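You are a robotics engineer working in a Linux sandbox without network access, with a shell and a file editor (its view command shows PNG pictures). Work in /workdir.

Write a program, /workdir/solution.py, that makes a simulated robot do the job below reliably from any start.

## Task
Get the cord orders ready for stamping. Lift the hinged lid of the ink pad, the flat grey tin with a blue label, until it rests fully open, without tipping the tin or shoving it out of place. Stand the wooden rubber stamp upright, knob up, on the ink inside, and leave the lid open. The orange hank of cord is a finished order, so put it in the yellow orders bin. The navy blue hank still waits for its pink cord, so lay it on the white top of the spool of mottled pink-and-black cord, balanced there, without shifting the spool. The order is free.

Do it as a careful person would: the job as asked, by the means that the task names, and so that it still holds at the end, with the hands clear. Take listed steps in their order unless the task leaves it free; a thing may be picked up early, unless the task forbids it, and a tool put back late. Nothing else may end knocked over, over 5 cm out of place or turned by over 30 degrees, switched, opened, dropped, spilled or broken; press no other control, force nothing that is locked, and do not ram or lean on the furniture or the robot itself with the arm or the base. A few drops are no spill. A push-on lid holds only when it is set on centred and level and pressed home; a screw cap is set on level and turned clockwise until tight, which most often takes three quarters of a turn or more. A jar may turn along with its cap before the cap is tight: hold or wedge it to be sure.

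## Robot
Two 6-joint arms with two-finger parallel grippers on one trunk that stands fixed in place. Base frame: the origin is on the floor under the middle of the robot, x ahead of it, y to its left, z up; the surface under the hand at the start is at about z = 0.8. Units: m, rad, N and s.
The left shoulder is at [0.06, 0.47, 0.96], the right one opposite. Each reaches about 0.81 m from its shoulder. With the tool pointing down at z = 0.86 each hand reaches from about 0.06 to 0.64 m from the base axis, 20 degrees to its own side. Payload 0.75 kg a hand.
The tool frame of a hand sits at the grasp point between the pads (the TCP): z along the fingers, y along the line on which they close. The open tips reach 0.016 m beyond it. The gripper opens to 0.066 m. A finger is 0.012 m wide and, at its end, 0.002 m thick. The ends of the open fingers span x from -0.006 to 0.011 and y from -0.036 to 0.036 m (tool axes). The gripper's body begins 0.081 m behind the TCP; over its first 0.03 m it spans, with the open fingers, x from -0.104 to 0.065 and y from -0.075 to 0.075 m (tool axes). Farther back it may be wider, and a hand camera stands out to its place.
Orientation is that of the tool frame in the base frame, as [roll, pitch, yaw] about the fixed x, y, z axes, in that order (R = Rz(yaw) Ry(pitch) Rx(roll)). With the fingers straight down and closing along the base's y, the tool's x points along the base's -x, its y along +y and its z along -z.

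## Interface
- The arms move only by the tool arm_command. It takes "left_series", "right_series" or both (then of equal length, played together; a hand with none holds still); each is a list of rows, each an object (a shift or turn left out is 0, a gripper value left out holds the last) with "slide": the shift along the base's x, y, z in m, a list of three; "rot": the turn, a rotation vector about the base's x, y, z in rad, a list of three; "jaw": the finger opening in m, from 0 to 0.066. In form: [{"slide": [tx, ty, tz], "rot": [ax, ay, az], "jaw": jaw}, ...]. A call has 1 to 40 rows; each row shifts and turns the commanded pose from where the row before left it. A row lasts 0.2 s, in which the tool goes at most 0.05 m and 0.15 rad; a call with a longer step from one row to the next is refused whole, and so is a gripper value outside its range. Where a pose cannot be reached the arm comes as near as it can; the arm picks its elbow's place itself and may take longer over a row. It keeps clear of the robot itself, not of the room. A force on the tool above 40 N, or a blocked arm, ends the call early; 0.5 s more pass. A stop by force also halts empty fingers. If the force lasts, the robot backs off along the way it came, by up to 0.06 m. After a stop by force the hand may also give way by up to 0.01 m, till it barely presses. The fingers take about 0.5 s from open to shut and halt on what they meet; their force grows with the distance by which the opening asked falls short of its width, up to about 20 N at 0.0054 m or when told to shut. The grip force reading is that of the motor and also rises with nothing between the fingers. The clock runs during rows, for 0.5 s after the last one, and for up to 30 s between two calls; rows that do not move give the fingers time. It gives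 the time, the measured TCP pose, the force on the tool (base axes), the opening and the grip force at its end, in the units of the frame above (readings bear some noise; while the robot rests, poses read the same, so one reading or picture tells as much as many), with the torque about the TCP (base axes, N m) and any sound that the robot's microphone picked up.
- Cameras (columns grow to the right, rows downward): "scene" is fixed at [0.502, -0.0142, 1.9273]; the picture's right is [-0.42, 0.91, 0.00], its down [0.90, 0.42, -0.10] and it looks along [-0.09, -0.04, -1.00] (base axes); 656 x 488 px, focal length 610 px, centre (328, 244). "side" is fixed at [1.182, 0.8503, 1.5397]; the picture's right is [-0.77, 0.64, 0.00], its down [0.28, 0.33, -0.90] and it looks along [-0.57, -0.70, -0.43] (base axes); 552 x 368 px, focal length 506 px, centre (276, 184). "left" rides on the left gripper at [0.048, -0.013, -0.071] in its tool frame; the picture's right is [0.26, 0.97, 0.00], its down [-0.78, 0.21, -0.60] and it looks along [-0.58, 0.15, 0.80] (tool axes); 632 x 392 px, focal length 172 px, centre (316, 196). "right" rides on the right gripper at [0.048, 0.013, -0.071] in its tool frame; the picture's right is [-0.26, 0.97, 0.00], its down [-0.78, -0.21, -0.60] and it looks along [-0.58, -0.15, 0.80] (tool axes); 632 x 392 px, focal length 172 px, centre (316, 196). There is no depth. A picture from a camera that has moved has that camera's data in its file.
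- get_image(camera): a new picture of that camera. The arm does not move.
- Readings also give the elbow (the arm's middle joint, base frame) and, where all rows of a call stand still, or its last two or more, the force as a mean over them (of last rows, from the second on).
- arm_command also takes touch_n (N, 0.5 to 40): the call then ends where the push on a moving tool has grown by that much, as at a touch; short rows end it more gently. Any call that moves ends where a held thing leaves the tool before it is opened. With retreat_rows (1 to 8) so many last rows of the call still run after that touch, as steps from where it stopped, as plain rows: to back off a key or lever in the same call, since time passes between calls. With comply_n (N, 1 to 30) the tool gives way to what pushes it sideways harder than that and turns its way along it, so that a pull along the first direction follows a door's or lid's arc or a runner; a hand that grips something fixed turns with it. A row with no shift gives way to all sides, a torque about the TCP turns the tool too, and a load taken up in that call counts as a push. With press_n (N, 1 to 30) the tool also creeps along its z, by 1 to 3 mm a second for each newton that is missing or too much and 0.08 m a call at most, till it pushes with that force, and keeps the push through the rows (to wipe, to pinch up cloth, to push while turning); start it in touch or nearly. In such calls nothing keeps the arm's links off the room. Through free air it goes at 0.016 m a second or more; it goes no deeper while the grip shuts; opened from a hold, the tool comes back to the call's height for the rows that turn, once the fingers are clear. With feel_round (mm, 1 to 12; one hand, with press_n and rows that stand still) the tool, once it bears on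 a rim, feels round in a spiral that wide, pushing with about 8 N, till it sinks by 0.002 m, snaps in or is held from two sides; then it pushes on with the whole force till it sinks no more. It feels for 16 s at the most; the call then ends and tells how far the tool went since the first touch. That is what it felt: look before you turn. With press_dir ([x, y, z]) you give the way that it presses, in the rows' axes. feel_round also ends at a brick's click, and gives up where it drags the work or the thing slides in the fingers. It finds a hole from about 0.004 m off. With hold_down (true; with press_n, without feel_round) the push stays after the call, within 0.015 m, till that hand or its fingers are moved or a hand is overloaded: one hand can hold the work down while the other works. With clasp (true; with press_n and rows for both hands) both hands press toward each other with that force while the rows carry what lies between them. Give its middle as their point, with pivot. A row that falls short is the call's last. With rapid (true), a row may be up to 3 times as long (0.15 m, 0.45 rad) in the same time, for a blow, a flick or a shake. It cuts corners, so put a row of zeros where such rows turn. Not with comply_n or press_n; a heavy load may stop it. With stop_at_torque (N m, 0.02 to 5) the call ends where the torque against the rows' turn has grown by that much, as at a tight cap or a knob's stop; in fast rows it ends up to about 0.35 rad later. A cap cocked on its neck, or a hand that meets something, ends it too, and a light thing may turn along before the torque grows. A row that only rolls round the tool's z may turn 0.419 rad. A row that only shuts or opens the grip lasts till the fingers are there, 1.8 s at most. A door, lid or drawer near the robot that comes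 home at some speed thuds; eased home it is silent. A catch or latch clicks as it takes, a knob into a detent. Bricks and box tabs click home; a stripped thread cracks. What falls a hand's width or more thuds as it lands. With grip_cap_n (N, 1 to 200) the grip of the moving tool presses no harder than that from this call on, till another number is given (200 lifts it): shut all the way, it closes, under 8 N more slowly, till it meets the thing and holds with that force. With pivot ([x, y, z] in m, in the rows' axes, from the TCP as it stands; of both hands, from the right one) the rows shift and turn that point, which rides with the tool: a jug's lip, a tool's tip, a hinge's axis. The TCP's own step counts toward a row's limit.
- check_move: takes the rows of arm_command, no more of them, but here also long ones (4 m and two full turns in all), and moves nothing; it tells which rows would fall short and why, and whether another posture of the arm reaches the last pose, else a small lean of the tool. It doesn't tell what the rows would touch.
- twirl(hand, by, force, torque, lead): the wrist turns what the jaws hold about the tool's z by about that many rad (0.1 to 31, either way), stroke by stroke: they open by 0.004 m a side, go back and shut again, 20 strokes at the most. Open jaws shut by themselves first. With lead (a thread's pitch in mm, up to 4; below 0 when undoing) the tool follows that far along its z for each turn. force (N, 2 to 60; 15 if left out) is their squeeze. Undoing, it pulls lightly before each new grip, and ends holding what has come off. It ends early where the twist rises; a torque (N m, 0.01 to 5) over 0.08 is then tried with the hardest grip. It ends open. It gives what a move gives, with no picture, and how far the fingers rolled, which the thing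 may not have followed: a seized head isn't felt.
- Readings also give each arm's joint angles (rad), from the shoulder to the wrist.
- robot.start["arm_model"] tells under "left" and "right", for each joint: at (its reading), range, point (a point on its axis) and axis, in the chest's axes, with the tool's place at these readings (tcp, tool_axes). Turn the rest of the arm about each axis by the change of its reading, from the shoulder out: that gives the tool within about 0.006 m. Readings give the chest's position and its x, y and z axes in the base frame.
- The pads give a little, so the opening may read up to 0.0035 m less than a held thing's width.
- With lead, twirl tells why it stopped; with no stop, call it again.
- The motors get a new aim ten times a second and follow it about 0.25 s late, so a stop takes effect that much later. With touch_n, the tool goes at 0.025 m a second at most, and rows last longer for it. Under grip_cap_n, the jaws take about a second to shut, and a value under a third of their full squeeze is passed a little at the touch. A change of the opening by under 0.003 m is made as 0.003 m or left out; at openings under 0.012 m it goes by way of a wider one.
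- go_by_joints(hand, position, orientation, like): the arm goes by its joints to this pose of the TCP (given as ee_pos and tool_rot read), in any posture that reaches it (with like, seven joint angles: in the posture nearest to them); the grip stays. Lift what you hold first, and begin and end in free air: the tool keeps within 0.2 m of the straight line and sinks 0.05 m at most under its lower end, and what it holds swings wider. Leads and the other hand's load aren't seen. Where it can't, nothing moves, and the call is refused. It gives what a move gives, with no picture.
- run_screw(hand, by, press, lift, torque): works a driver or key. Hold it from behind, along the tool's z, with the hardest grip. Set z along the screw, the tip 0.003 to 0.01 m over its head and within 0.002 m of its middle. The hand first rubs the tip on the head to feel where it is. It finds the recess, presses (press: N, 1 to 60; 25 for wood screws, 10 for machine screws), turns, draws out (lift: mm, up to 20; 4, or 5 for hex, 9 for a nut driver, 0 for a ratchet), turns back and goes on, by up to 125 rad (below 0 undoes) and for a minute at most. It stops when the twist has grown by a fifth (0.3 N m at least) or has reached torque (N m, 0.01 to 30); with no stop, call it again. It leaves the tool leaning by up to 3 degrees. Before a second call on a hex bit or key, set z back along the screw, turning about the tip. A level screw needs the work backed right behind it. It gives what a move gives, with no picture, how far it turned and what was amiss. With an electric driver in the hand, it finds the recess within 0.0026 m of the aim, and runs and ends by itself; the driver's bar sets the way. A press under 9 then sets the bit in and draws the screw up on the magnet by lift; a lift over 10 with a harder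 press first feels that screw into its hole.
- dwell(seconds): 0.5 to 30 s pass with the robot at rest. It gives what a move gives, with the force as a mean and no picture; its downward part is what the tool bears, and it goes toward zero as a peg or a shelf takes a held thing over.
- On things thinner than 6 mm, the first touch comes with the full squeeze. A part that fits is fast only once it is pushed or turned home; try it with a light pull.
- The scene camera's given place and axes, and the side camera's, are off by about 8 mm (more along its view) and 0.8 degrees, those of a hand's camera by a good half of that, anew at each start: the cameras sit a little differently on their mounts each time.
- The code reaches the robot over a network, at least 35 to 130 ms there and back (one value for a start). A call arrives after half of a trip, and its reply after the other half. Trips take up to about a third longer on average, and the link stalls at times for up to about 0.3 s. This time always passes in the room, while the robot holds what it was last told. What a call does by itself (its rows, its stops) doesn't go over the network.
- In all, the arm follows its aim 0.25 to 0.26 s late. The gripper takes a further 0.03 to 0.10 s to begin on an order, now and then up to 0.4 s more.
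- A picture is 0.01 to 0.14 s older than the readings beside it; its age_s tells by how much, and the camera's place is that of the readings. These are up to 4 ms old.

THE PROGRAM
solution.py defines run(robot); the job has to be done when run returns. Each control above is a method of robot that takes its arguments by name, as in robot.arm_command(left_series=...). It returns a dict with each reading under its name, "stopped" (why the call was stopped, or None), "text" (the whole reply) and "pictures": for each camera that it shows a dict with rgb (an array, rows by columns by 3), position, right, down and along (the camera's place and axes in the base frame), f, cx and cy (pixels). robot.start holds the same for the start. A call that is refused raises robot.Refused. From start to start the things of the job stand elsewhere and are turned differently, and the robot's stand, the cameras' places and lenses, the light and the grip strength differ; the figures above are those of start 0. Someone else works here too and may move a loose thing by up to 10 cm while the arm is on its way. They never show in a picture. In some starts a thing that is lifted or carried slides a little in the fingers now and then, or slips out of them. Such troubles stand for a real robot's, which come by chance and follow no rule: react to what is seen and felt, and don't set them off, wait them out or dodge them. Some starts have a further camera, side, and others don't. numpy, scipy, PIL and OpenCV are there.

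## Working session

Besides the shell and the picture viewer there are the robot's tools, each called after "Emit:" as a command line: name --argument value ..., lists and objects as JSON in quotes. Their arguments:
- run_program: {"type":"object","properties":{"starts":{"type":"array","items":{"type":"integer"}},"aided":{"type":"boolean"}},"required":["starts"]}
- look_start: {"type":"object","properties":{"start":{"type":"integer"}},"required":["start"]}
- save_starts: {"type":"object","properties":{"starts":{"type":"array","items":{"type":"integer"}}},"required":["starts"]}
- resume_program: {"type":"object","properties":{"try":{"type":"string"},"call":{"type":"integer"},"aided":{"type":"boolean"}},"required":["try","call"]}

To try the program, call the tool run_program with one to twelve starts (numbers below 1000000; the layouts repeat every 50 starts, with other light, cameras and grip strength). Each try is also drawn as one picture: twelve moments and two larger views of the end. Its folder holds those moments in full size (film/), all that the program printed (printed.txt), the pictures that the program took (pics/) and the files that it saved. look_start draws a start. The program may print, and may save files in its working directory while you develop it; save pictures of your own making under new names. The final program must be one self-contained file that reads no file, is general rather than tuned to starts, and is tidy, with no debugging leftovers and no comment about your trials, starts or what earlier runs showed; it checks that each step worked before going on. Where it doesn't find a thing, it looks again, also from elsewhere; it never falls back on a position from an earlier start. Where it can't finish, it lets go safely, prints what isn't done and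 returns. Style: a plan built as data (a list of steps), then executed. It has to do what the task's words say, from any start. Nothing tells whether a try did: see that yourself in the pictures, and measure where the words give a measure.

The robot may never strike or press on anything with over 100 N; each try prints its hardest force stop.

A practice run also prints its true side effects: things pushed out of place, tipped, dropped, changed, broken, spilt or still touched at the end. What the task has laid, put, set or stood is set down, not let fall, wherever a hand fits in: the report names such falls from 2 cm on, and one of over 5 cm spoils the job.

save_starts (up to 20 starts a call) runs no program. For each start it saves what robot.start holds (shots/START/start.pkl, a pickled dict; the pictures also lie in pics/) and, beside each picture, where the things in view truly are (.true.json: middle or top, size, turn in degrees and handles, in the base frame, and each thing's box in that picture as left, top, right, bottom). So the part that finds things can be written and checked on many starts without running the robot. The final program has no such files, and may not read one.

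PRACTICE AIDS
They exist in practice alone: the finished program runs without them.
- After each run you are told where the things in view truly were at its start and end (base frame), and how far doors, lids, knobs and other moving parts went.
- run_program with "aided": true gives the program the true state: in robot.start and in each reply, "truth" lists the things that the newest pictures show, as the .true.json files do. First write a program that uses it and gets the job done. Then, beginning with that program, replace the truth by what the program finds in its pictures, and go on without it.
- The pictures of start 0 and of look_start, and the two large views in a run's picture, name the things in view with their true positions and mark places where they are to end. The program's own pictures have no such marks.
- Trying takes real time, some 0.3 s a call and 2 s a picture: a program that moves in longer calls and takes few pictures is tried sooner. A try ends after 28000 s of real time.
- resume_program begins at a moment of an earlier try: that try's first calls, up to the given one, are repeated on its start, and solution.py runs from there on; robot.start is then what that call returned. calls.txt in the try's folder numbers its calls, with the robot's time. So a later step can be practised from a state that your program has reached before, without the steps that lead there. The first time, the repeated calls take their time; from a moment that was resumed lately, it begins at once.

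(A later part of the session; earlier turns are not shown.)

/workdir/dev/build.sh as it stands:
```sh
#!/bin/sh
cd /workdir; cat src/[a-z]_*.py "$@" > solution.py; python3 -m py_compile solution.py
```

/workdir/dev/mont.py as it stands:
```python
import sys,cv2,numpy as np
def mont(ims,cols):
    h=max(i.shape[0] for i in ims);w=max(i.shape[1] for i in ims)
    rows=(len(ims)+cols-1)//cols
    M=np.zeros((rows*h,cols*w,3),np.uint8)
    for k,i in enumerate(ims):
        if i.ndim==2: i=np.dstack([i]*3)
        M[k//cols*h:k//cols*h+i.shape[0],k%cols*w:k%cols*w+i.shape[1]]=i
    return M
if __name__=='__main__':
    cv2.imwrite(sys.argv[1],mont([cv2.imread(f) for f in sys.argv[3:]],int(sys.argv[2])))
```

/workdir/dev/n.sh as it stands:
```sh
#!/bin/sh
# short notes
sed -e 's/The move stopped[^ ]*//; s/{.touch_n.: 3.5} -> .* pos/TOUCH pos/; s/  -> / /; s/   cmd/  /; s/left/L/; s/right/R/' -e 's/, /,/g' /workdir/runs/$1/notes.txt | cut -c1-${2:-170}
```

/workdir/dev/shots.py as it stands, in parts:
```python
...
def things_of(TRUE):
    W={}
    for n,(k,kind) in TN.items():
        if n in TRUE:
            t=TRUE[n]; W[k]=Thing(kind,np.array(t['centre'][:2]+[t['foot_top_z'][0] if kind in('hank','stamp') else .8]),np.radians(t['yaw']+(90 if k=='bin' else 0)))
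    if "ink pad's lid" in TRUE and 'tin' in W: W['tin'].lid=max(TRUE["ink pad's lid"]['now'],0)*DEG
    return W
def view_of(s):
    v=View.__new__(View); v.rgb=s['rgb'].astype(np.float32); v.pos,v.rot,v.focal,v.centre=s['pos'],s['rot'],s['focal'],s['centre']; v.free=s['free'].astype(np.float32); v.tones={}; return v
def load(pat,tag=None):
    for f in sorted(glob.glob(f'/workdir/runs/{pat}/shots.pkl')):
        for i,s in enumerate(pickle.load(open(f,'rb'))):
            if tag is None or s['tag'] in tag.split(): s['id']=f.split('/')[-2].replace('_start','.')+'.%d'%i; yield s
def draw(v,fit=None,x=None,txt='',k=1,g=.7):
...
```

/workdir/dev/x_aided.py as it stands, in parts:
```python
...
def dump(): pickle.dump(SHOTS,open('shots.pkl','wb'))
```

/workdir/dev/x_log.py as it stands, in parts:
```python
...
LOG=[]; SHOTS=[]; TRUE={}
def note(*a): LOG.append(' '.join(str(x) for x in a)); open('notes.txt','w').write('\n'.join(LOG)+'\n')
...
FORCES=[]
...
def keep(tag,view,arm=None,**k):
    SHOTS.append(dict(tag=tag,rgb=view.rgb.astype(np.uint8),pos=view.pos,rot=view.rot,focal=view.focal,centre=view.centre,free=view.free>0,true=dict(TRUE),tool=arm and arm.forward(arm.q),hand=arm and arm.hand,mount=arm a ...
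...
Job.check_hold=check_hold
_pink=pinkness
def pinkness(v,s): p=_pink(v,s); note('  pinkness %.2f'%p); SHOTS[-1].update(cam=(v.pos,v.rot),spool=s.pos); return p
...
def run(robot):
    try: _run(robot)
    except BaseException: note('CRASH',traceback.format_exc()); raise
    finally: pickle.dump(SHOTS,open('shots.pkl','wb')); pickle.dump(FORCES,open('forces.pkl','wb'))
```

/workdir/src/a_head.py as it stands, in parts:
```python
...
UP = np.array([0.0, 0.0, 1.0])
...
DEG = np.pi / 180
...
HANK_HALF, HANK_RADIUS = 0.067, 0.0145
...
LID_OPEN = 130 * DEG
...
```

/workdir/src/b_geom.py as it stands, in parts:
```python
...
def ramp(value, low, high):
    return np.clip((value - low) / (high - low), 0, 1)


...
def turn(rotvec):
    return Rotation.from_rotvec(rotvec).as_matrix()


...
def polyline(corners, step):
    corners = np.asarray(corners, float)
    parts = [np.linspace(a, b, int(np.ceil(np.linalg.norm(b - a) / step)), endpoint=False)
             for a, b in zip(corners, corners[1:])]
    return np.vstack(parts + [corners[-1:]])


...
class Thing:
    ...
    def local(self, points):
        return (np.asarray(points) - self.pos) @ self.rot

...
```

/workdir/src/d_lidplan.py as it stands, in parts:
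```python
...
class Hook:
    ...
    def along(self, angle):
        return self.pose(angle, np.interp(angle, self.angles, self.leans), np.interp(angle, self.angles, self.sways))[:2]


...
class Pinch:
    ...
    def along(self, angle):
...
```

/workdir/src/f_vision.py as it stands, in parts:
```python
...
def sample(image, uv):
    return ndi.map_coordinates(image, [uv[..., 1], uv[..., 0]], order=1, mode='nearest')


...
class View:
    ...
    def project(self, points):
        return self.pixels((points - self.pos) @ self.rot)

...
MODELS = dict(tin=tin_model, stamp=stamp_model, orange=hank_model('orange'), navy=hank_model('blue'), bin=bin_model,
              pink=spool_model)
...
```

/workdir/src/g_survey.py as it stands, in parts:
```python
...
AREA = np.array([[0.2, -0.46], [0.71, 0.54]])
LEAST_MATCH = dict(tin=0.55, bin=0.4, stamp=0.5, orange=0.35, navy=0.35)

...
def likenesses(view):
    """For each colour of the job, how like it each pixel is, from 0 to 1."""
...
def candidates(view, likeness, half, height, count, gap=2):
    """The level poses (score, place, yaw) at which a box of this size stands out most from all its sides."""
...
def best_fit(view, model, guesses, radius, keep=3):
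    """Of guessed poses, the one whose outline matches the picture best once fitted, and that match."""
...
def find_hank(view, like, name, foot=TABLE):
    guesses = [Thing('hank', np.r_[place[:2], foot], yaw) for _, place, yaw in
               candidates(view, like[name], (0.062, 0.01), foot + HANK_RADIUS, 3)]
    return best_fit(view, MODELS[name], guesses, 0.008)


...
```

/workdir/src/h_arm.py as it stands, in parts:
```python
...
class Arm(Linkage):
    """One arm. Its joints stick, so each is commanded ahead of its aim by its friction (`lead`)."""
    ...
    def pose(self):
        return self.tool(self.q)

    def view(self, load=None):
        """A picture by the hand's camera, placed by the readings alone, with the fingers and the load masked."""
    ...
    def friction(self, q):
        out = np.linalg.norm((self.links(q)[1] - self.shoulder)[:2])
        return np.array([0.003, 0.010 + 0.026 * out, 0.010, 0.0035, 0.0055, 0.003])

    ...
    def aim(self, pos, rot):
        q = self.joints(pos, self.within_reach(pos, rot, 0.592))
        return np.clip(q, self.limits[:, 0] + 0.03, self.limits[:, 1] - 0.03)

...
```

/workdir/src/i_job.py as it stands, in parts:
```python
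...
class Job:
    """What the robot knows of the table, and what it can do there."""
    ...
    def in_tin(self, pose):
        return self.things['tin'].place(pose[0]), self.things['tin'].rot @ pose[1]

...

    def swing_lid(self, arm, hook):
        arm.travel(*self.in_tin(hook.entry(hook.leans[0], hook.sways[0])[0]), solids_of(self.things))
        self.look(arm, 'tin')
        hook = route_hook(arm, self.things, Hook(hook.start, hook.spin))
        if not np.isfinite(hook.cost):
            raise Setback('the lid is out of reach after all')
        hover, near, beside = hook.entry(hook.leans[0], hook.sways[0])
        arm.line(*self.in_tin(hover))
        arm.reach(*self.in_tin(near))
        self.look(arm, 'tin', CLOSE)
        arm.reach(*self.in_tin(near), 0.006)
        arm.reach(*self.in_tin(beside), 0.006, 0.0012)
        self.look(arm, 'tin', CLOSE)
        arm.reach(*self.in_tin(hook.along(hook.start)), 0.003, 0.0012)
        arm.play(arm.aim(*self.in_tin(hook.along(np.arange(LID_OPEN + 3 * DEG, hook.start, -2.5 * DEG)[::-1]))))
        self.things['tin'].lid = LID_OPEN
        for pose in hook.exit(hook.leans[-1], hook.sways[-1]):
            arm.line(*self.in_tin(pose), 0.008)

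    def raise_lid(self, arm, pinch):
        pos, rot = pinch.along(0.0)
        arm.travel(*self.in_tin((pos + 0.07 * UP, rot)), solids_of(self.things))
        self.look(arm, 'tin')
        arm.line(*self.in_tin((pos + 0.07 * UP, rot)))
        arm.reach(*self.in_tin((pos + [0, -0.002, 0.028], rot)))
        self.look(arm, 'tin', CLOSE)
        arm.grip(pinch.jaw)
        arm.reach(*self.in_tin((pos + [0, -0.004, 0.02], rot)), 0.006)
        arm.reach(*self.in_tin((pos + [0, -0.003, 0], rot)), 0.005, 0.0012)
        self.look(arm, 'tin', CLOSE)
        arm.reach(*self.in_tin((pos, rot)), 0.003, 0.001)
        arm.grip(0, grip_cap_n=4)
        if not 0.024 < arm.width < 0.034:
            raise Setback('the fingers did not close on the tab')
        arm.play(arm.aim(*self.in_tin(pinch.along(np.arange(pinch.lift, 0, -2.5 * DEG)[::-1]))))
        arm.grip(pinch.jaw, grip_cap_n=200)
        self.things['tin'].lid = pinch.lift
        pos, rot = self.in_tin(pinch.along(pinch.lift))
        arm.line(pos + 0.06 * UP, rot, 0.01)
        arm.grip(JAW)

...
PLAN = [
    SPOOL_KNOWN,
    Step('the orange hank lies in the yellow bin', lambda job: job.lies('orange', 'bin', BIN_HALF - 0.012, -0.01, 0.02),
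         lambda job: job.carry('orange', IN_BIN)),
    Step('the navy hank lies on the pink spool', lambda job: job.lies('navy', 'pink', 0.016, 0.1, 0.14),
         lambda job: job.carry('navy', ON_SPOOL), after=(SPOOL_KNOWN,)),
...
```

```bash
cd /workdir; cat > dev/t_hank.py <<'E'
exec(open('/workdir/dev/shots.py').read())
R={(n,k):[] for n in('orange','navy') for k in(0,1)}
for s in load(sys.argv[1],'scene'):
    v=view_of(s); like=likenesses(v); W=things_of(s['true'])
    if v.pos[2]<1.5: continue
    for name in('orange','navy'):
        if name not in W: continue
        foot=.918 if W[name].pos[2]>.9 else .8; here={0:[],1:[]}
        for _,place,yaw in candidates(v,like[name],(0.062,0.01),foot+HANK_RADIUS,5):
            m,t=best_fit(v,MODELS[name],[Thing('hank',np.r_[place[:2],foot],yaw)],0.008)
            if t is None or 'tin' in W and np.linalg.norm(t.pos-W['tin'].pos)<.07: continue
            core=sample(like[name],v.project(t.place(polyline([[-.055,0,.02],[.055,0,.02]],.004)))).mean()
            here[int(np.linalg.norm(t.pos[:2]-W[name].pos[:2])<.09)].append((round(m,2),round(float(core),2),s['id'][2:]))
        for k in(0,1):
            if here[k]: R[name,k].append(max(here[k]))
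for k,r in R.items():
    r.sort(key=lambda e:(e[0]+e[1])*(1 if k[1] else -1)); print(k,len(r),[(float(a),b,c) for a,b,c in r[:14:2]])
E
python3 dev/t_hank.py '01[12]*'
```

```text
('orange', 0) 82 [(0.27, 0.68, '1.26.16'), (0.27, 0.67, '1.26.20'), (0.2, 0.72, '1.6.31'), (0.17, 0.73, '2.13.16'), (0.16, 0.73, '2.13.10'), (0.18, 0.71, '1.6.23'), (0.17, 0.71, '1.6.9')]
('orange', 1) 96 [(0.28, 0.97, '2.5.8'), (0.28, 0.97, '2.5.14'), (0.28, 0.97, '2.5.24'), (0.28, 0.97, '2.5.34'), (0.29, 0.97, '2.5.16'), (0.54, 0.88, '2.12.14'), (0.54, 0.88, '2.12.24')]
('navy', 0) 84 [(0.32, 0.66, '2.7.27'), (0.3, 0.5, '1.33.30'), (0.34, 0.42, '2.13.26'), (0.32, 0.42, '1.26.24'), (0.42, 0.28, '1.4.26'), (0.31, 0.37, '2.12.18'), (0.34, 0.32, '1.26.20')]
('navy', 1) 96 [(0.59, 1.0, '1.4.18'), (0.59, 1.0, '2.7.17'), (0.59, 1.0, '2.7.27'), (0.6, 1.0, '1.4.26'), (0.63, 1.0, '1.6.17'), (0.63, 1.0, '1.6.31'), (0.64, 1.0, '1.6.23')]
```

```bash
cd /workdir; cat > dev/ed.py <<'E'
def sub(f,a,b):
    f=f if '/' in f else 'src/'+[n for n in __import__('os').listdir('/workdir/src') if n.startswith(f+'_')][0]
    s=open('/workdir/'+f).read(); assert s.count(a)==1,(f,s.count(a),a); open('/workdir/'+f,'w').write(s.replace(a,b))
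E
python3 - <<'E'
import sys; sys.path.insert(0,'dev'); from ed import sub
sub('g','''    guesses = [Thing('hank', np.r_[place[:2], foot], yaw) for _, place, yaw in
               candidates(view, like[name], (0.062, 0.01), foot + HANK_RADIUS, 3)]
    return best_fit(view, MODELS[name], guesses, 0.008)
''','''    """A hank is narrower when it lies on its side, so the colour along it counts as much as its outline."""
    spine = polyline([[-0.055, 0, 0.02], [0.055, 0, 0.02]], 0.004)
    fits = [best_fit(view, MODELS[name], [Thing('hank', np.r_[place[:2], foot], yaw)], 0.008)
            for _, place, yaw in candidates(view, like[name], (0.062, 0.01), foot + HANK_RADIUS, 3)]
    return max((((match + sample(like[name], view.project(hank.place(spine))).mean()) / 2, hank) for match, hank in fits if hank),
               key=lambda found: found[0], default=(0, None))
''')
sub('g','orange=0.35, navy=0.35','orange=0.55, navy=0.57')
sub('dev/x_log.py','_pink=pinkness','''PLAYS=[]
_play=Arm.play
def play(self,path,**k):
    q0,lead0=self.q,self.lead; lead,mark=lead0,q0
    for q in path:
        moving=np.abs(q-mark)>0.0015; lead,mark=np.where(moving,np.sign(q-mark)*self.friction(q),lead),np.where(moving,q,mark)
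    try: r=_play(self,path,**k)
    except Setback: r=True; raise
    finally: PLAYS.append(dict(hand=self.hand,q0=q0,lead0=lead0,path=np.array(path),lead=lead,q1=self.q,stopped=r,opts=k,width=self.width,F=self.link.reading[self.hand+'_contact_force'],line=len(LOG)))
    return r
Arm.play=play
_pink=pinkness''')
sub('dev/x_log.py',"pickle.dump(FORCES,open('forces.pkl','wb'))","pickle.dump(PLAYS,open('plays.pkl','wb'))")
sub('i','''        arm.play(arm.aim(*self.in_tin(hook.along(np.arange(LID_OPEN + 3 * DEG, hook.start, -2.5 * DEG)[::-1]))))
''','''        self.follow_arc(arm, hook, hook.start, LID_OPEN + 3 * DEG, 24 * DEG)
''')
sub('i','''        arm.play(arm.aim(*self.in_tin(pinch.along(np.arange(pinch.lift, 0, -2.5 * DEG)[::-1]))))
''','''        self.follow_arc(arm, pinch, 0, pinch.lift, 7 * DEG)
''')
sub('i','''    def swing_lid(self, arm, hook):
''','''    def follow_arc(self, arm, way, start, end, stride):
        """Takes the lid along its arc in short moves, each of which makes up for the last one's error."""
        stops = np.linspace(start, end, int((end - start) / stride) + 2)
        for low, high in zip(stops, stops[1:]):
            arm.play(arm.aim(*self.in_tin(way.along(np.arange(high, low + 0.1 * DEG, -2.5 * DEG)[::-1]))))
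            self.stage(arm, way, high)

    def stage(self, arm, way, angle):
        pass

    def swing_lid(self, arm, hook):
''')
E
cat > dev/x_lid.py <<'E'
def stage(self,arm,way,angle):
    v=arm.view(); t=TRUE['ink pad']; p=np.array(t['centre']); tin=self.things['tin']
    if not hasattr(self,'p0'): self.p0=P0[0]
    keep('swing',v,arm,thing=dict(vars(tin)),rise=arm.rise,twist=arm.twist,angle=angle)
    pos,rot=self.in_tin(way.along(angle))
    note('   at#%d %.0f lid %.0f tin'%(len(SHOTS)-1,angle/DEG,TRUE["ink pad's lid"]['now']),np.round((p-self.p0)@tin.rot*1e3).astype(int),'tilt',t.get('tilt'),'err',np.round((arm.pose[0]-pos)@tin.rot*1e3).astype(int))
Job.stage=stage
P0=[]
_sv=Job.survey
def survey2(self): _sv(self); P0.append(np.array(TRUE['ink pad']['centre']))
Job.survey=survey2
PLAN[:]=[PLAN[0],PLAN[3],PLAN[4]]
E
sh dev/build.sh dev/x_log.py dev/x_lid.py
```

```text
(no output)
```

Emit:
run_program --starts '[2,10,15,16,17]' --aided true

```text
start 2: the program ran to its end; ended at 110 s after 69 calls; force stops 0; side effects: none; picture: runs/013_start2/film.png
truly, at the start (base frame, m): ink pad's lid middle [0.302, 0.12, 0.818], turned to -0.0 degrees (shut 0.0, open 130.0); rubber stamp middle [0.411, 0.128, 0.839], turned 118.0 degrees; ink pad middle [0.297, 0.12, 0.808], turned 86.0 degrees; orange hank of cord middle [0.326, -0.109, 0.815], turned -84.0 degrees; order bin middle [0.535, -0.163, 0.862], turned 87.0 degrees; navy blue hank of cord middle [0.371, 0.338, 0.815], turned -71.0 degrees; pink camouflage cord spool middle [0.584, 0.137, 0.859], turned 93.0 degrees; pink camouflage cord end middle [0.531, 0.156, 0.804]; white cord spool middle [0.597, 0.266, 0.856], turned -90.0 degrees
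truly, at the end (base frame, m): ink pad's lid middle [0.231, 0.126, 0.849], turned to 129.0 degrees (shut 0.0, open 130.0); rubber stamp middle [0.411, 0.128, 0.839], turned 118.0 degrees; ink pad middle [0.293, 0.122, 0.808], turned 86.0 degrees; orange hank of cord middle [0.326, -0.109, 0.815], turned -84.0 degrees; order bin middle [0.535, -0.163, 0.862], turned 87.0 degrees; navy blue hank of cord middle [0.371, 0.338, 0.815], turned -71.0 degrees; pink camouflage cord spool middle [0.584, 0.137, 0.859], turned 93.0 degrees; scale's gram and metre key middle [0.563, -0.441, 0.838], slid to -0.0 (shut 0.0, open 0.004); scale's ZERO key middle [0.563, -0.413, 0.838], slid to -0.0 (shut 0.0, open 0.004); scale's ON key middle [0.563, -0.385, 0.838], slid to -0.0 (shut 0.0, open 0.004)
truly, parts that move: ink pad's lid turns from 0 (shut) to 130 (open) degrees: -0 at the start, -0 to 129 on the way, 129 at the end; scale's gram and metre key slides from 0 (shut) to 4 (open) mm: -0 at the start, -0 to -0 on the way, -0 at the end; scale's ZERO key slides from 0 (shut) to 4 (open) mm: -0 at the start, -0 to -0 on the way, -0 at the end; scale's ON key slides from 0 (shut) to 4 (open) mm: -0 at the start, -0 to -0 on the way, -0 at the end
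All done.

start 10: the program ran to its end; ended at 72 s after 42 calls; force stops 0; side effects: none; picture: runs/013_start10/film.png
truly, at the start (base frame, m): ink pad's lid middle [0.454, 0.1, 0.818], turned to -0.0 degrees (shut 0.0, open 130.0); rubber stamp middle [0.401, 0.192, 0.839], turned -2.0 degrees; ink pad middle [0.449, 0.098, 0.808], turned 105.0 degrees; orange hank of cord middle [0.434, -0.018, 0.815], turned 20.0 degrees; order bin middle [0.631, -0.173, 0.862], turned -99.0 degrees; navy blue hank of cord middle [0.371, 0.365, 0.815], turned -44.0 degrees; pink camouflage cord spool middle [0.6, 0.06, 0.859], turned -34.0 degrees; white cord spool middle [0.647, 0.266, 0.856], turned -90.0 degrees
truly, at the end (base frame, m): ink pad's lid middle [0.381, 0.082, 0.849], turned to 129.5 degrees (shut 0.0, open 130.0); rubber stamp middle [0.401, 0.192, 0.839], turned -2.0 degrees; ink pad middle [0.442, 0.097, 0.808], turned 104.0 degrees; orange hank of cord middle [0.434, -0.018, 0.815], turned 20.0 degrees; order bin middle [0.631, -0.173, 0.862], turned -99.0 degrees; navy blue hank of cord middle [0.371, 0.365, 0.815], turned -44.0 degrees; pink camouflage cord spool middle [0.6, 0.06, 0.859], turned -34.0 degrees
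truly, parts that move: ink pad's lid turns from 0 (shut) to 130 (open) degrees: -0 at the start, -0 to 129.5 on the way, 129.5 at the end
All done.

start 15: the program ran to its end; ended at 256 s after 119 calls; force stops 0; side effects: ink pad was pushed out of place; picture: runs/013_start15/film.png
truly, at the start (base frame, m): ink pad's lid middle [0.409, -0.049, 0.818], turned to -0.0 degrees (shut 0.0, open 130.0); rubber stamp middle [0.4, 0.101, 0.839], turned 5.0 degrees; ink pad middle [0.406, -0.046, 0.808], turned 47.0 degrees; orange hank of cord middle [0.415, -0.187, 0.815], turned -42.0 degrees; order bin middle [0.648, -0.314, 0.862], turned -84.0 degrees; navy blue hank of cord middle [0.405, 0.277, 0.815], turned 69.0 degrees; pink camouflage cord spool middle [0.556, -0.031, 0.859], turned 138.0 degrees; white cord spool middle [0.597, 0.116, 0.856], turned -90.0 degrees
truly, at the end (base frame, m): ink pad's lid middle [0.338, 0.028, 0.842], turned to 35.5 degrees (shut 0.0, open 130.0); rubber stamp middle [0.447, 0.118, 0.839], turned 178.0 degrees; ink pad middle [0.339, 0.026, 0.808], turned 27.0 degrees; orange hank of cord middle [0.415, -0.187, 0.815], turned -42.0 degrees; order bin middle [0.648, -0.314, 0.862], turned -84.0 degrees; navy blue hank of cord middle [0.405, 0.277, 0.815], turned 69.0 degrees; pink camouflage cord spool middle [0.556, -0.031, 0.859], turned 138.0 degrees; scale's ON key middle [0.563, -0.535, 0.838], slid to -0.0 (shut 0.0, open 0.004); scale's ZERO key middle [0.563, -0.563, 0.838], slid to -0.0 (shut 0.0, open 0.004); scale's gram and metre key middle [0.563, -0.591, 0.838], slid to -0.0 (shut 0.0, open 0.004)
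truly, parts that move: ink pad's lid turns from 0 (shut) to 130 (open) degrees: -0 at the start, -0 to 59.4 on the way, 35.5 at the end; scale's ON key slides from 0 (shut) to 4 (open) mm: -0 at the start, -0 to -0 on the way, -0 at the end; scale's ZERO key slides from 0 (shut) to 4 (open) mm: -0 at the start, -0 to -0 on the way, -0 at the end; scale's gram and metre key slides from 0 (shut) to 4 (open) mm: -0 at the start, -0 to -0 on the way, -0 at the end
Setback: the tin is not where it was seen
Setback: the tin is not where it was seen
Setback: the tin is not where it was seen
Setback: the tin is not where it was seen
Setback: the tin is not where it was seen
Setback: the tin is not where it was seen
Not done: the ink pad's lid rests fully open

start 16: the program ran to its end; ended at 112 s after 63 calls; force stops 0; side effects: ink pad was pushed out of place; picture: runs/013_start16/film.png
truly, at the start (base frame, m): ink pad's lid middle [0.414, 0.01, 0.818], turned to -0.0 degrees (shut 0.0, open 130.0); rubber stamp middle [0.337, 0.137, 0.839], turned 100.0 degrees; ink pad middle [0.419, 0.008, 0.808], turned -110.0 degrees; orange hank of cord middle [0.278, -0.173, 0.815], turned -22.0 degrees; order bin middle [0.541, -0.207, 0.862], turned 95.0 degrees; navy blue hank of cord middle [0.332, 0.252, 0.815], turned -146.0 degrees; pink camouflage cord spool middle [0.55, -0.045, 0.859], turned -17.0 degrees; white cord spool middle [0.597, 0.216, 0.856], turned -90.0 degrees; pink camouflage cord end middle [0.586, -0.002, 0.804]
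truly, at the end (base frame, m): ink pad's lid middle [0.507, -0.029, 0.848], turned to 46.4 degrees (shut 0.0, open 130.0); rubber stamp middle [0.337, 0.137, 0.839], turned 100.0 degrees; ink pad middle [0.499, -0.026, 0.808], turned -110.0 degrees; orange hank of cord middle [0.278, -0.173, 0.815], turned -22.0 degrees; order bin middle [0.541, -0.207, 0.862], turned 95.0 degrees; navy blue hank of cord middle [0.332, 0.252, 0.815], turned -146.0 degrees; pink camouflage cord spool middle [0.574, -0.054, 0.859], turned -17.0 degrees; scale's ZERO key middle [0.563, -0.463, 0.838], slid to -0.0 (shut 0.0, open 0.004); scale's gram and metre key middle [0.563, -0.491, 0.838], slid to -0.0 (shut 0.0, open 0.004); scale's ON key middle [0.563, -0.435, 0.838], slid to -0.0 (shut 0.0, open 0.004)
truly, parts that move: ink pad's lid turns from 0 (shut) to 130 (open) degrees: -0 at the start, -0 to 60.3 on the way, 46.4 at the end; scale's ZERO key slides from 0 (shut) to 4 (open) mm: -0 at the start, -0 to -0 on the way, -0 at the end; scale's gram and metre key slides from 0 (shut) to 4 (open) mm: -0 at the start, -0 to -0 on the way, -0 at the end; scale's ON key slides from 0 (shut) to 4 (open) mm: -0 at the start, -0 to -0 on the way, -0 at the end; scale pan slides from -2 (shut) to 8 (open) mm: -0 at the start, -0 to -0 on the way, -0 at the end
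Setback: no way to open the lid was found
Setback: no way to open the lid was found
Setback: no way to open the lid was found
Setback: no way to open the lid was found
Setback: no way to open the lid was found
Setback: no way to open the lid was found
Not done: the ink pad's lid rests fully open

start 17: the program ran to its end; ended at 80 s after 42 calls; force stops 0; side effects: none; picture: runs/013_start17/film.png
truly, at the start (base frame, m): ink pad's lid middle [0.424, 0.13, 0.818], turned to -0.0 degrees (shut 0.0, open 130.0); rubber stamp middle [0.372, 0.28, 0.839], turned 108.0 degrees; ink pad middle [0.419, 0.128, 0.808], turned 109.0 degrees; orange hank of cord middle [0.419, -0.138, 0.815], turned 88.0 degrees; order bin middle [0.611, -0.167, 0.862], turned 89.0 degrees; navy blue hank of cord middle [0.385, 0.387, 0.815], turned 13.0 degrees; pink camouflage cord spool middle [0.593, 0.06, 0.859], turned 34.0 degrees
truly, at the end (base frame, m): ink pad's lid middle [0.354, 0.107, 0.849], turned to 130.0 degrees (shut 0.0, open 130.0); rubber stamp middle [0.372, 0.28, 0.839], turned 108.0 degrees; ink pad middle [0.414, 0.127, 0.808], turned 109.0 degrees; orange hank of cord middle [0.419, -0.138, 0.815], turned 88.0 degrees; order bin middle [0.611, -0.167, 0.862], turned 89.0 degrees; navy blue hank of cord middle [0.385, 0.387, 0.815], turned 13.0 degrees; pink camouflage cord spool middle [0.593, 0.06, 0.859], turned 34.0 degrees
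truly, parts that move: ink pad's lid turns from 0 (shut) to 130 (open) degrees: -0 at the start, -0 to 130 on the way, 130 at the end
All done.
```

```bash
cd /workdir; for s in 2 10 17 15 16; do echo "#$s"; sh dev/n.sh 013_start$s | grep -v '^survey\|^==\|spool\|pinkn' | head -28; done
```

```text
#2
  look#3 l tin [-6  3  2] [-1  1  3  0] q1.00 n848 w0.0660
  look#4 l tin [2 2 2] [-1  2  3  0] q0.92 n1000 w0.0660
   L 0.046  pos [0.3549,0.1132,0.8481] w 0.0459 F [-5.6,10.3,1.6] 
  look#5 l tin [0 0 2] [-1  2  3  0] q0.84 n1088 w0.0459
   L 0 {'grip_cap_n': 4} ->  pos [0.3485,0.1114,0.8207] w 0.0276 F [-3.7,3.1,1.9] 
   at#6 6 lid 9 tin [0 1 0] tilt 0 err [-1  0  3]
   at#7 13 lid 13 tin [0 1 0] tilt 0 err [ 0 -1 -1]
   at#8 20 lid 19 tin [2 4 0] tilt 0 err [ 1  2 -2]
   at#9 26 lid 29 tin [2 1 0] tilt 0 err [1 0 2]
   L 0.046 {'grip_cap_n': 200} ->  pos [0.3386,0.1142,0.8588] w 0.0462 F [9.5,-11.8,-3.7] 
  look#11 l tin [-3  3  0] [-2  3  2 28] q0.94 n596 w0.0660
  look#12 l tin [ 1  0 -1] [-2  3  3 29] q0.88 n820 w0.0660
  look#13 l tin [0 0 0] [-2  3  3 29] q0.79 n968 w0.0660
   at#14 49 lid 48 tin [2 1 0] tilt 0 err [-1 -1  2]
   at#15 70 lid 71 tin [2 2 0] tilt 0 err [-1  1  0]
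   at#16 91 lid 92 tin [2 2 0] tilt 0 err [ 0 -1  0]
   at#17 112 lid 112 tin [2 2 0] tilt 0 err [1 1 1]
   at#18 133 lid 129 tin [2 4 0] tilt 0 err [ 0 -1  2]
#10
  look#3 l tin [0 3 1] [-1 -1 -2  0] q0.98 n536 w0.0660
  look#4 l tin [ 0 -1  1] [-1  0 -2  0] q0.99 n652 w0.0660
  look#5 l tin [0 0 1] [-1  0 -2  0] q0.94 n764 w0.0660
   at#6 22 lid 20 tin [1 4 0] tilt 0 err [0 0 0]
   at#7 44 lid 41 tin [1 6 0] tilt 0 err [ 0 -1  0]
   at#8 66 lid 64 tin [1 7 0] tilt 0 err [-1 -1  1]
   at#9 89 lid 83 tin [1 7 0] tilt 0 err [-1  0  0]
   at#10 111 lid 105 tin [1 7 0] tilt 0 err [0 0 1]
   at#11 133 lid 130 tin [1 7 0] tilt 0 err [0 0 1]
#17
  look#3 l tin [4 2 4] [-2  2  1  0] q0.98 n588 w0.0661
  look#4 l tin [0 0 4] [-2  2  1  0] q0.98 n728 w0.0661
  look#5 l tin [-1  0  4] [-2  2  2  0] q0.90 n820 w0.0661
   at#6 22 lid 20 tin [1 2 0] tilt 0 err [-1 -1  1]
   at#7 44 lid 43 tin [0 4 0] tilt 0 err [ 0 -1  1]
   at#8 66 lid 66 tin [1 5 0] tilt 0 err [-1  0  1]
   at#9 89 lid 85 tin [1 5 0] tilt 0 err [ 0 -1  1]
   at#10 111 lid 106 tin [1 5 0] tilt 0 err [ 0 -1  1]
   at#11 133 lid 130 tin [1 5 1] tilt 0 err [1 1 1]
#15
  look#3 r tin [0 2 0] [ 1  1 -1  0] q0.94 n624 w0.0660
  look#4 r tin [0 0 1] [ 1  1 -1  0] q0.94 n728 w0.0660
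  look#5 r tin [-1  0  1] [ 1  0 -1  0] q0.90 n756 w0.0660
   at#6 22 lid 22 tin [0 1 0] tilt 0 err [ 3 -1  1]
   at#7 44 lid 36 tin [ 0 13  0] tilt 0 err [-2 -1 -3]
   at#8 66 lid 51 tin [ 1 22  0] tilt 0 err [0 0 0]
   at#9 89 lid 59 tin [ 0 37  0] tilt 0 err [1 0 1]
   at#10 111 lid 53 tin [ 2 69  0] tilt 0 err [-1  1  0]
   at#11 133 lid 38 tin [  8 100   0] tilt 0 err [-1 -1 -3]
  look#13 l stamp [ 0 -4 -3] [ 3 -4  3  0] q0.91 n220 w0.0660
  look#14 l stamp [-2  0 -5] [ 4 -4  3  0] q0.83 n280 w0.0660
   L 0.052  pos [0.3958,0.1045,0.8925] w 0.0521 F [4.1,-3.9,6.3] 
   L 0  pos [0.3973,0.1025,0.8635] w 0.0274 F [-12.7,12.6,0.1] 
  held#15 w0.0274
   L -1 TOUCH pos [0.4518,0.1214,0.881] w 0.0271 F [6.4,-4.9,1.0] 
   L -1 TOUCH pos [0.4491,0.1233,0.8636] w 0.0271 F [-11.0,6.9,-3.2] 
   L 0.056  pos [0.4495,0.1236,0.8638] w 0.0562 F [-10.4,7.9,-1.9] 
  look#17 l tin [ -3  -2 -10] [5 1 0 0] q0.38 n760 w0.0660
SETBACK the tin is not where it was seen
  look#19 l tin [-16  25  -2] [-9 -7  1  0] q0.37 n664 w0.0660
SETBACK the tin is not where it was seen
  look#21 l tin [ 4  4 -8] [ 1  7 -3  0] q0.40 n716 w0.0660
SETBACK the tin is not where it was seen
  look#23 l tin [  4   1 -11] [ 3  6 -2  0] q0.44 n752 w0.0660
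SETBACK the tin is not where it was seen
  look#25 l tin [  5   0 -10] [ 3  7 -3  0] q0.41 n740 w0.0660
SETBACK the tin is not where it was seen
  look#27 l tin [  4  -3 -12] [ 4  7 -3  0] q0.42 n776 w0.0660
#16
  look#3 l tin [ 3 -3  2] [ 2 -4 -4  0] q0.81 n624 w0.0659
  look#4 l tin [-1 -2  1] [ 2 -4 -4  0] q0.77 n740 w0.0659
  look#5 l tin [ 0 -1  0] [ 2 -3 -4 -1] q0.82 n688 w0.0659
   at#6 22 lid 23 tin [0 2 0] tilt 0 err [3 2 2]
   at#7 44 lid 37 tin [ 0 11  0] tilt 0 err [-1 -1 -3]
   at#8 66 lid 55 tin [ 2 17  0] tilt 0 err [1 1 1]
   at#9 89 lid 59 tin [ 3 34  0] tilt 0 err [ 0 -1 -3]
   at#10 111 lid 60 tin [ 5 58  0] tilt 0 err [1 1 2]
   at#11 133 lid 2 tin [ 5 94 23] tilt 48 err [1 0 0]
SETBACK no way to open the lid was found
SETBACK no way to open the lid was found
SETBACK no way to open the lid was found
SETBACK no way to open the lid was found
SETBACK no way to open the lid was found
SETBACK no way to open the lid was found
```

```bash
cd /workdir; cat > dev/v_swing.py <<'E'
exec(open('/workdir/dev/shots.py').read())
ims=[]
for st in sys.argv[1:]:
    S=list(load(st,'swing'))[:5]
    for s in S[:4]:
        v=view_of(s); ims.append(draw(v,txt=s['id'])[:300,100:520])
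    for s in S:
        th=Thing(**s['thing']); pos,rot=s['tool']; r=th.rot.T@turn(s['twist'])@rot
        print(s['id'],'angle %.0f'%(s['angle']/DEG),'tool z',r[:,2],'tool y',r[:,1],'pos',th.local(pos+s['rise']*UP)*1e3)
cv2.imwrite('/tmp/v.png',cv2.resize(np.vstack([np.hstack(ims[i:i+4]) for i in range(0,len(ims),4)]),None,fx=.9,fy=.9,interpolation=cv2.INTER_AREA))
E
python3 dev/v_swing.py 013_start15 013_start16 013_start10; python3 - <<'E'
import json,glob
t=json.load(open(glob.glob('/workdir/shots/15/**/*scene.true.json',recursive=True)[0]))
for x in (t['things'] if isinstance(t,dict) else t):
    if 'ink' in x['name']: print(x)
E
```

```text
013.15.6 angle 22 tool z [ 0.179  0.695 -0.697] tool y [ 0.338 -0.708 -0.62 ] pos [-19.141 -24.098  70.186]
013.15.7 angle 44 tool z [ 0.165  0.694 -0.701] tool y [ 0.333 -0.708 -0.623] pos [-23.942  -1.429  88.586]
013.15.8 angle 66 tool z [ 0.177  0.697 -0.695] tool y [ 0.337 -0.707 -0.622] pos [-21.972  20.383 104.286]
013.15.9 angle 89 tool z [ 0.175  0.691 -0.701] tool y [ 0.338 -0.711 -0.616] pos [-21.507  44.491 110.886]
013.15.10 angle 111 tool z [ 0.169  0.7   -0.694] tool y [ 0.334 -0.703 -0.627] pos [-23.339  70.276 105.586]
013.16.6 angle 22 tool z [ 0.007  0.608 -0.794] tool y [-0.002  0.794  0.608] pos [  5.329 -14.584  73.243]
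013.16.7 angle 44 tool z [-0.004  0.616 -0.788] tool y [0.002 0.788 0.616] pos [ 0.881  2.654 91.543]
013.16.8 angle 66 tool z [ 0.005  0.763 -0.646] tool y [0.003 0.646 0.763] pos [  2.286  19.953 112.143]
013.16.9 angle 89 tool z [ 0.002  0.873 -0.488] tool y [0.008 0.488 0.873] pos [  1.867  34.431 114.743]
013.16.10 angle 111 tool z [ 0.001  0.927 -0.375] tool y [-0.003  0.375  0.927] pos [  2.835  56.588 115.543]
013.10.6 angle 22 tool z [-0.497  0.435 -0.751] tool y [-0.004  0.864  0.503] pos [  3.209 -13.166  66.354]
013.10.7 angle 44 tool z [-0.503  0.437 -0.746] tool y [0.004 0.864 0.504] pos [ 0.369  5.568 89.854]
013.10.8 angle 66 tool z [-0.499  0.43  -0.753] tool y [0.006 0.87  0.493] pos [ -3.241  31.223 103.554]
013.10.9 angle 89 tool z [-0.5    0.434 -0.75 ] tool y [-0.001  0.865  0.501] pos [ -3.582  56.331 108.254]
013.10.10 angle 111 tool z [-0.499  0.431 -0.752] tool y [0.    0.867 0.498] pos [ -2.532  80.04  105.054]
{'name': "ink pad's lid", 'centre': [0.409, -0.049, 0.818], 'handles': [[0.437, -0.075, 0.818]], 'moves': 'turns', 'axis': [-0.68, -0.73, 0.0], 'pivot': [0.379, -0.021, 0.817], 'now': -0.0, 'shut_open': [0.0, 130.0], 'box': [313, 229, 366, 288]}
{'name': 'ink pad', 'centre': [0.406, -0.046, 0.808], 'size': [0.11, 0.076, 0.017], 'yaw': 47.0, 'tilt': 0, 'foot_top_z': [0.8, 0.817], 'box': [313, 247, 366, 289]}
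{'name': 'pink camouflage cord spool', 'centre': [0.556, -0.031, 0.859], 'size': [0.092, 0.091, 0.118], 'yaw': 138.0, 'tilt': 0, 'foot_top_z': [0.8, 0.918], 'box': [245, 248, 295, 302]}
```

View /tmp/v.png

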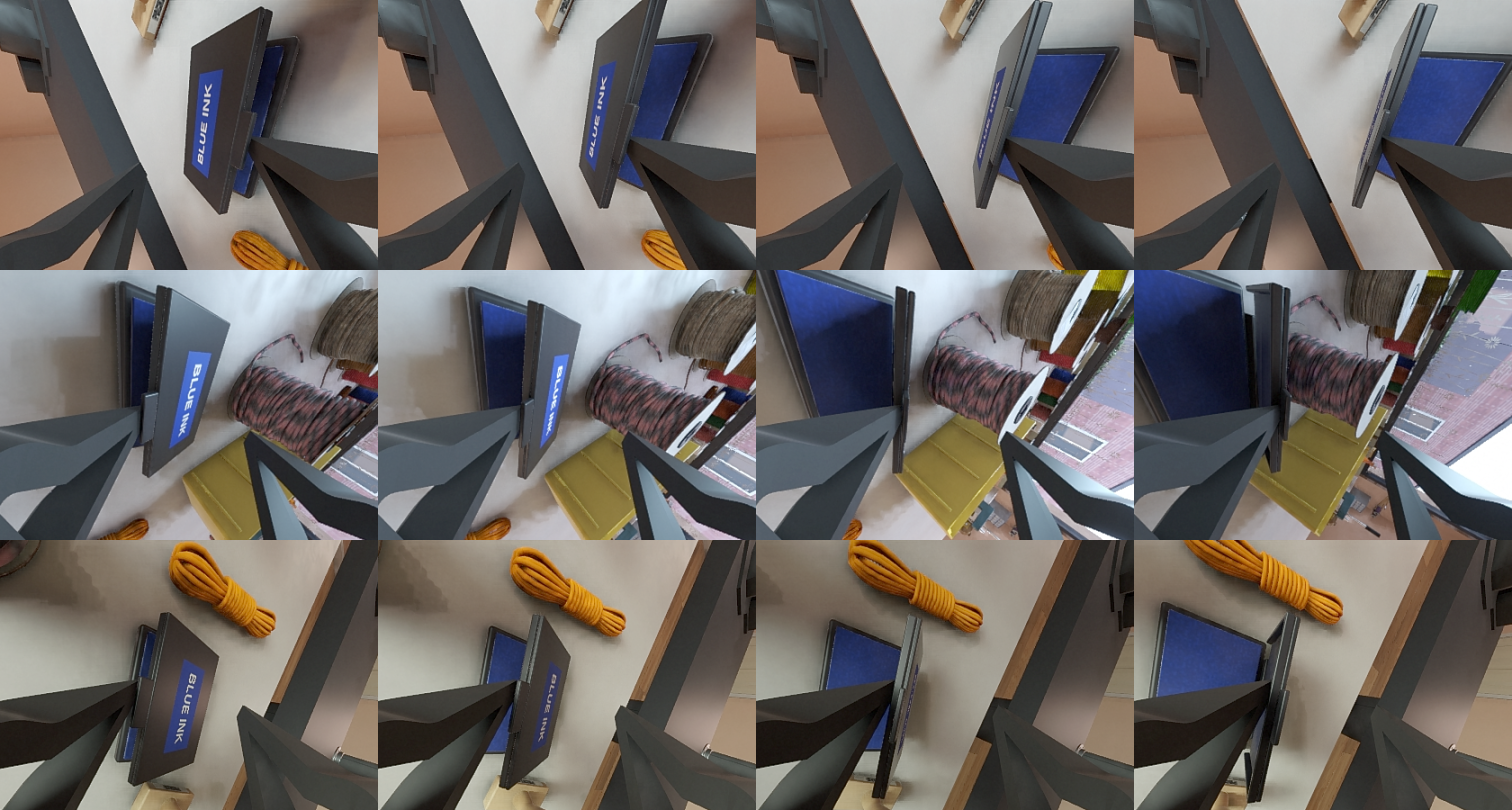

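```bash
cd /workdir; python3 - <<'E'
import sys; sys.path.insert(0,'dev'); from ed import sub
sub('d','''        """Tool pose in the tin's frame with the lid at `angle`, the edge's slant, and its length under the lid."""
''','''        """Tool pose in the tin's frame with the lid at `angle`, the edge's slant, and its length under the lid.

        The tip keeps to one spot of the lid, as any push along the lid would shove the tin: the tab's root, or, if the
        lid is ajar at the start, a spot inside its skirt.
        """
''')
sub('d','''        first = np.minimum((0.012 - drop) / np.cos(slant), 0.013) + 0.005 * min(self.start / (20 * DEG), 1)
        depth = first + (0.02 - first) * np.clip((slope - 65 * DEG) / (30 * DEG), 0, 1)
''','''        depth = np.minimum((0.012 - drop) / np.cos(slant), 0.013 - 0.003 * ramp(slope, 55 * DEG, 85 * DEG))
        depth = np.maximum(depth, 0.018 if self.start else 0.010 * ramp(angle, 20 * DEG, 85 * DEG))
''')
E
sh dev/build.sh dev/x_log.py dev/x_lid.py
```

```text
(no output)
```

Emit:
run_program --starts '[15,16,10,18,19]' --aided true

```text
start 15: the program ran to its end; ended at 104 s after 53 calls; force stops 0; side effects: none; picture: runs/014_start15/film.png
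truly, at the start (base frame, m): ink pad's lid middle [0.409, -0.049, 0.818], turned to -0.0 degrees (shut 0.0, open 130.0); rubber stamp middle [0.4, 0.101, 0.839], turned 5.0 degrees; ink pad middle [0.406, -0.046, 0.808], turned 47.0 degrees; orange hank of cord middle [0.415, -0.187, 0.815], turned -42.0 degrees; order bin middle [0.648, -0.314, 0.862], turned -84.0 degrees; navy blue hank of cord middle [0.405, 0.277, 0.815], turned 69.0 degrees; pink camouflage cord spool middle [0.556, -0.031, 0.859], turned 138.0 degrees; white cord spool middle [0.597, 0.116, 0.856], turned -90.0 degrees
truly, at the end (base frame, m): ink pad's lid middle [0.271, 0.01, 0.849], turned to 130.0 degrees (shut 0.0, open 130.0); rubber stamp middle [0.4, 0.101, 0.839], turned 5.0 degrees; ink pad middle [0.319, -0.031, 0.808], turned 49.0 degrees; orange hank of cord middle [0.415, -0.187, 0.815], turned -42.0 degrees; order bin middle [0.648, -0.314, 0.862], turned -84.0 degrees; navy blue hank of cord middle [0.405, 0.277, 0.815], turned 69.0 degrees; pink camouflage cord spool middle [0.556, -0.031, 0.859], turned 138.0 degrees; scale's ON key middle [0.563, -0.535, 0.838], slid to -0.0 (shut 0.0, open 0.004); scale's ZERO key middle [0.563, -0.563, 0.838], slid to -0.0 (shut 0.0, open 0.004); scale's gram and metre key middle [0.563, -0.591, 0.838], slid to -0.0 (shut 0.0, open 0.004)
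truly, parts that move: ink pad's lid turns from 0 (shut) to 130 (open) degrees: -0 at the start, -0 to 130 on the way, 130 at the end; scale's ON key slides from 0 (shut) to 4 (open) mm: -0 at the start, -0 to -0 on the way, -0 at the end; scale's ZERO key slides from 0 (shut) to 4 (open) mm: -0 at the start, -0 to -0 on the way, -0 at the end; scale's gram and metre key slides from 0 (shut) to 4 (open) mm: -0 at the start, -0 to -0 on the way, -0 at the end
Setback: the tin is not where it was seen
All done.

start 16: the program ran to its end; ended at 106 s after 55 calls; force stops 0; side effects: none; picture: runs/014_start16/film.png
truly, at the start (base frame, m): ink pad's lid middle [0.414, 0.01, 0.818], turned to -0.0 degrees (shut 0.0, open 130.0); rubber stamp middle [0.337, 0.137, 0.839], turned 100.0 degrees; ink pad middle [0.419, 0.008, 0.808], turned -110.0 degrees; orange hank of cord middle [0.278, -0.173, 0.815], turned -22.0 degrees; order bin middle [0.541, -0.207, 0.862], turned 95.0 degrees; navy blue hank of cord middle [0.332, 0.252, 0.815], turned -146.0 degrees; pink camouflage cord spool middle [0.55, -0.045, 0.859], turned -17.0 degrees; white cord spool middle [0.597, 0.216, 0.856], turned -90.0 degrees; pink camouflage cord end middle [0.586, -0.002, 0.804]
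truly, at the end (base frame, m): ink pad's lid middle [0.386, -0.038, 0.849], turned to 130.0 degrees (shut 0.0, open 130.0); rubber stamp middle [0.337, 0.137, 0.839], turned 100.0 degrees; ink pad middle [0.33, -0.011, 0.808], turned -116.0 degrees; orange hank of cord middle [0.278, -0.173, 0.815], turned -22.0 degrees; order bin middle [0.541, -0.207, 0.862], turned 95.0 degrees; navy blue hank of cord middle [0.332, 0.252, 0.815], turned -146.0 degrees; pink camouflage cord spool middle [0.55, -0.045, 0.859], turned -17.0 degrees; scale's ZERO key middle [0.563, -0.463, 0.838], slid to -0.0 (shut 0.0, open 0.004); scale's gram and metre key middle [0.563, -0.491, 0.838], slid to -0.0 (shut 0.0, open 0.004); scale's ON key middle [0.563, -0.435, 0.838], slid to -0.0 (shut 0.0, open 0.004)
truly, parts that move: ink pad's lid turns from 0 (shut) to 130 (open) degrees: -0 at the start, -0 to 130 on the way, 130 at the end; scale's ZERO key slides from 0 (shut) to 4 (open) mm: -0 at the start, -0 to -0 on the way, -0 at the end; scale's gram and metre key slides from 0 (shut) to 4 (open) mm: -0 at the start, -0 to -0 on the way, -0 at the end; scale's ON key slides from 0 (shut) to 4 (open) mm: -0 at the start, -0 to -0 on the way, -0 at the end; scale pan slides from -2 (shut) to 8 (open) mm: -0 at the start, -0 to -0 on the way, -0 at the end
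Setback: the tin is not where it was seen
All done.

start 10: the program ran to its end; ended at 150 s after 93 calls; force stops 0; side effects: none; picture: runs/014_start10/film.png
truly, at the start (base frame, m): ink pad's lid middle [0.454, 0.1, 0.818], turned to -0.0 degrees (shut 0.0, open 130.0); rubber stamp middle [0.401, 0.192, 0.839], turned -2.0 degrees; ink pad middle [0.449, 0.098, 0.808], turned 105.0 degrees; orange hank of cord middle [0.434, -0.018, 0.815], turned 20.0 degrees; order bin middle [0.631, -0.173, 0.862], turned -99.0 degrees; navy blue hank of cord middle [0.371, 0.365, 0.815], turned -44.0 degrees; pink camouflage cord spool middle [0.6, 0.06, 0.859], turned -34.0 degrees; white cord spool middle [0.647, 0.266, 0.856], turned -90.0 degrees
truly, at the end (base frame, m): ink pad's lid middle [0.376, 0.084, 0.849], turned to 130.0 degrees (shut 0.0, open 130.0); rubber stamp middle [0.329, 0.239, 0.839], turned -41.0 degrees; ink pad middle [0.437, 0.101, 0.808], turned 105.0 degrees; orange hank of cord middle [0.434, -0.018, 0.815], turned 20.0 degrees; order bin middle [0.631, -0.173, 0.862], turned -99.0 degrees; navy blue hank of cord middle [0.371, 0.365, 0.815], turned -44.0 degrees; pink camouflage cord spool middle [0.6, 0.06, 0.859], turned -34.0 degrees
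truly, parts that move: ink pad's lid turns from 0 (shut) to 130 (open) degrees: -0 at the start, -0 to 130 on the way, 130 at the end
All done.

start 18: the program ran to its end; ended at 83 s after 45 calls; force stops 0; side effects: none; picture: runs/014_start18/film.png
truly, at the start (base frame, m): ink pad's lid middle [0.344, -0.018, 0.818], turned to -0.0 degrees (shut 0.0, open 130.0); rubber stamp middle [0.438, 0.123, 0.839], turned 41.0 degrees; ink pad middle [0.341, -0.023, 0.808], turned 150.0 degrees; orange hank of cord middle [0.392, -0.259, 0.815], turned -173.0 degrees; order bin middle [0.631, -0.24, 0.862], turned -78.0 degrees; navy blue hank of cord middle [0.434, 0.26, 0.815], turned 26.0 degrees; pink camouflage cord spool middle [0.54, 0.011, 0.859], turned 163.0 degrees; pink camouflage cord end middle [0.504, -0.032, 0.804]; white cord spool middle [0.597, 0.166, 0.856], turned -90.0 degrees
truly, at the end (base frame, m): ink pad's lid middle [0.306, -0.083, 0.849], turned to 130.0 degrees (shut 0.0, open 130.0); rubber stamp middle [0.438, 0.123, 0.839], turned 41.0 degrees; ink pad middle [0.339, -0.028, 0.808], turned 149.0 degrees; orange hank of cord middle [0.392, -0.259, 0.815], turned -173.0 degrees; order bin middle [0.631, -0.24, 0.862], turned -78.0 degrees; navy blue hank of cord middle [0.434, 0.26, 0.815], turned 26.0 degrees; pink camouflage cord spool middle [0.54, 0.011, 0.859], turned 163.0 degrees; scale's ON key middle [0.563, -0.485, 0.838], slid to -0.0 (shut 0.0, open 0.004); scale's ZERO key middle [0.563, -0.513, 0.838], slid to -0.0 (shut 0.0, open 0.004); scale's gram and metre key middle [0.563, -0.541, 0.838], slid to -0.0 (shut 0.0, open 0.004)
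truly, parts that move: ink pad's lid turns from 0 (shut) to 130 (open) degrees: -0 at the start, -0 to 130 on the way, 130 at the end; scale's ON key slides from 0 (shut) to 4 (open) mm: -0 at the start, -0 to -0 on the way, -0 at the end; scale's ZERO key slides from 0 (shut) to 4 (open) mm: -0 at the start, -0 to -0 on the way, -0 at the end; scale's gram and metre key slides from 0 (shut) to 4 (open) mm: -0 at the start, -0 to -0 on the way, -0 at the end
All done.

start 19: the program ran to its end; ended at 120 s after 67 calls; force stops 0; side effects: none; picture: runs/014_start19/film.png
truly, at the start (base frame, m): ink pad's lid middle [0.407, 0.02, 0.818], turned to -0.0 degrees (shut 0.0, open 130.0); rubber stamp middle [0.347, 0.136, 0.839], turned 36.0 degrees; ink pad middle [0.406, 0.015, 0.808], turned 167.0 degrees; orange hank of cord middle [0.42, -0.247, 0.815], turned -124.0 degrees; order bin middle [0.613, -0.273, 0.862], turned -85.0 degrees; navy blue hank of cord middle [0.536, 0.329, 0.815], turned 11.0 degrees; pink camouflage cord spool middle [0.608, -0.023, 0.859], turned -140.0 degrees
truly, at the end (base frame, m): ink pad's lid middle [0.39, -0.053, 0.849], turned to 130.0 degrees (shut 0.0, open 130.0); rubber stamp middle [0.347, 0.136, 0.839], turned 36.0 degrees; ink pad middle [0.406, 0.008, 0.808], turned 165.0 degrees; orange hank of cord middle [0.42, -0.247, 0.815], turned -124.0 degrees; order bin middle [0.613, -0.273, 0.862], turned -85.0 degrees; navy blue hank of cord middle [0.536, 0.329, 0.815], turned 11.0 degrees; pink camouflage cord spool middle [0.608, -0.023, 0.859], turned -140.0 degrees
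truly, parts that move: ink pad's lid turns from 0 (shut) to 130 (open) degrees: -0 at the start, -0 to 130 on the way, 130 at the end
All done.
```

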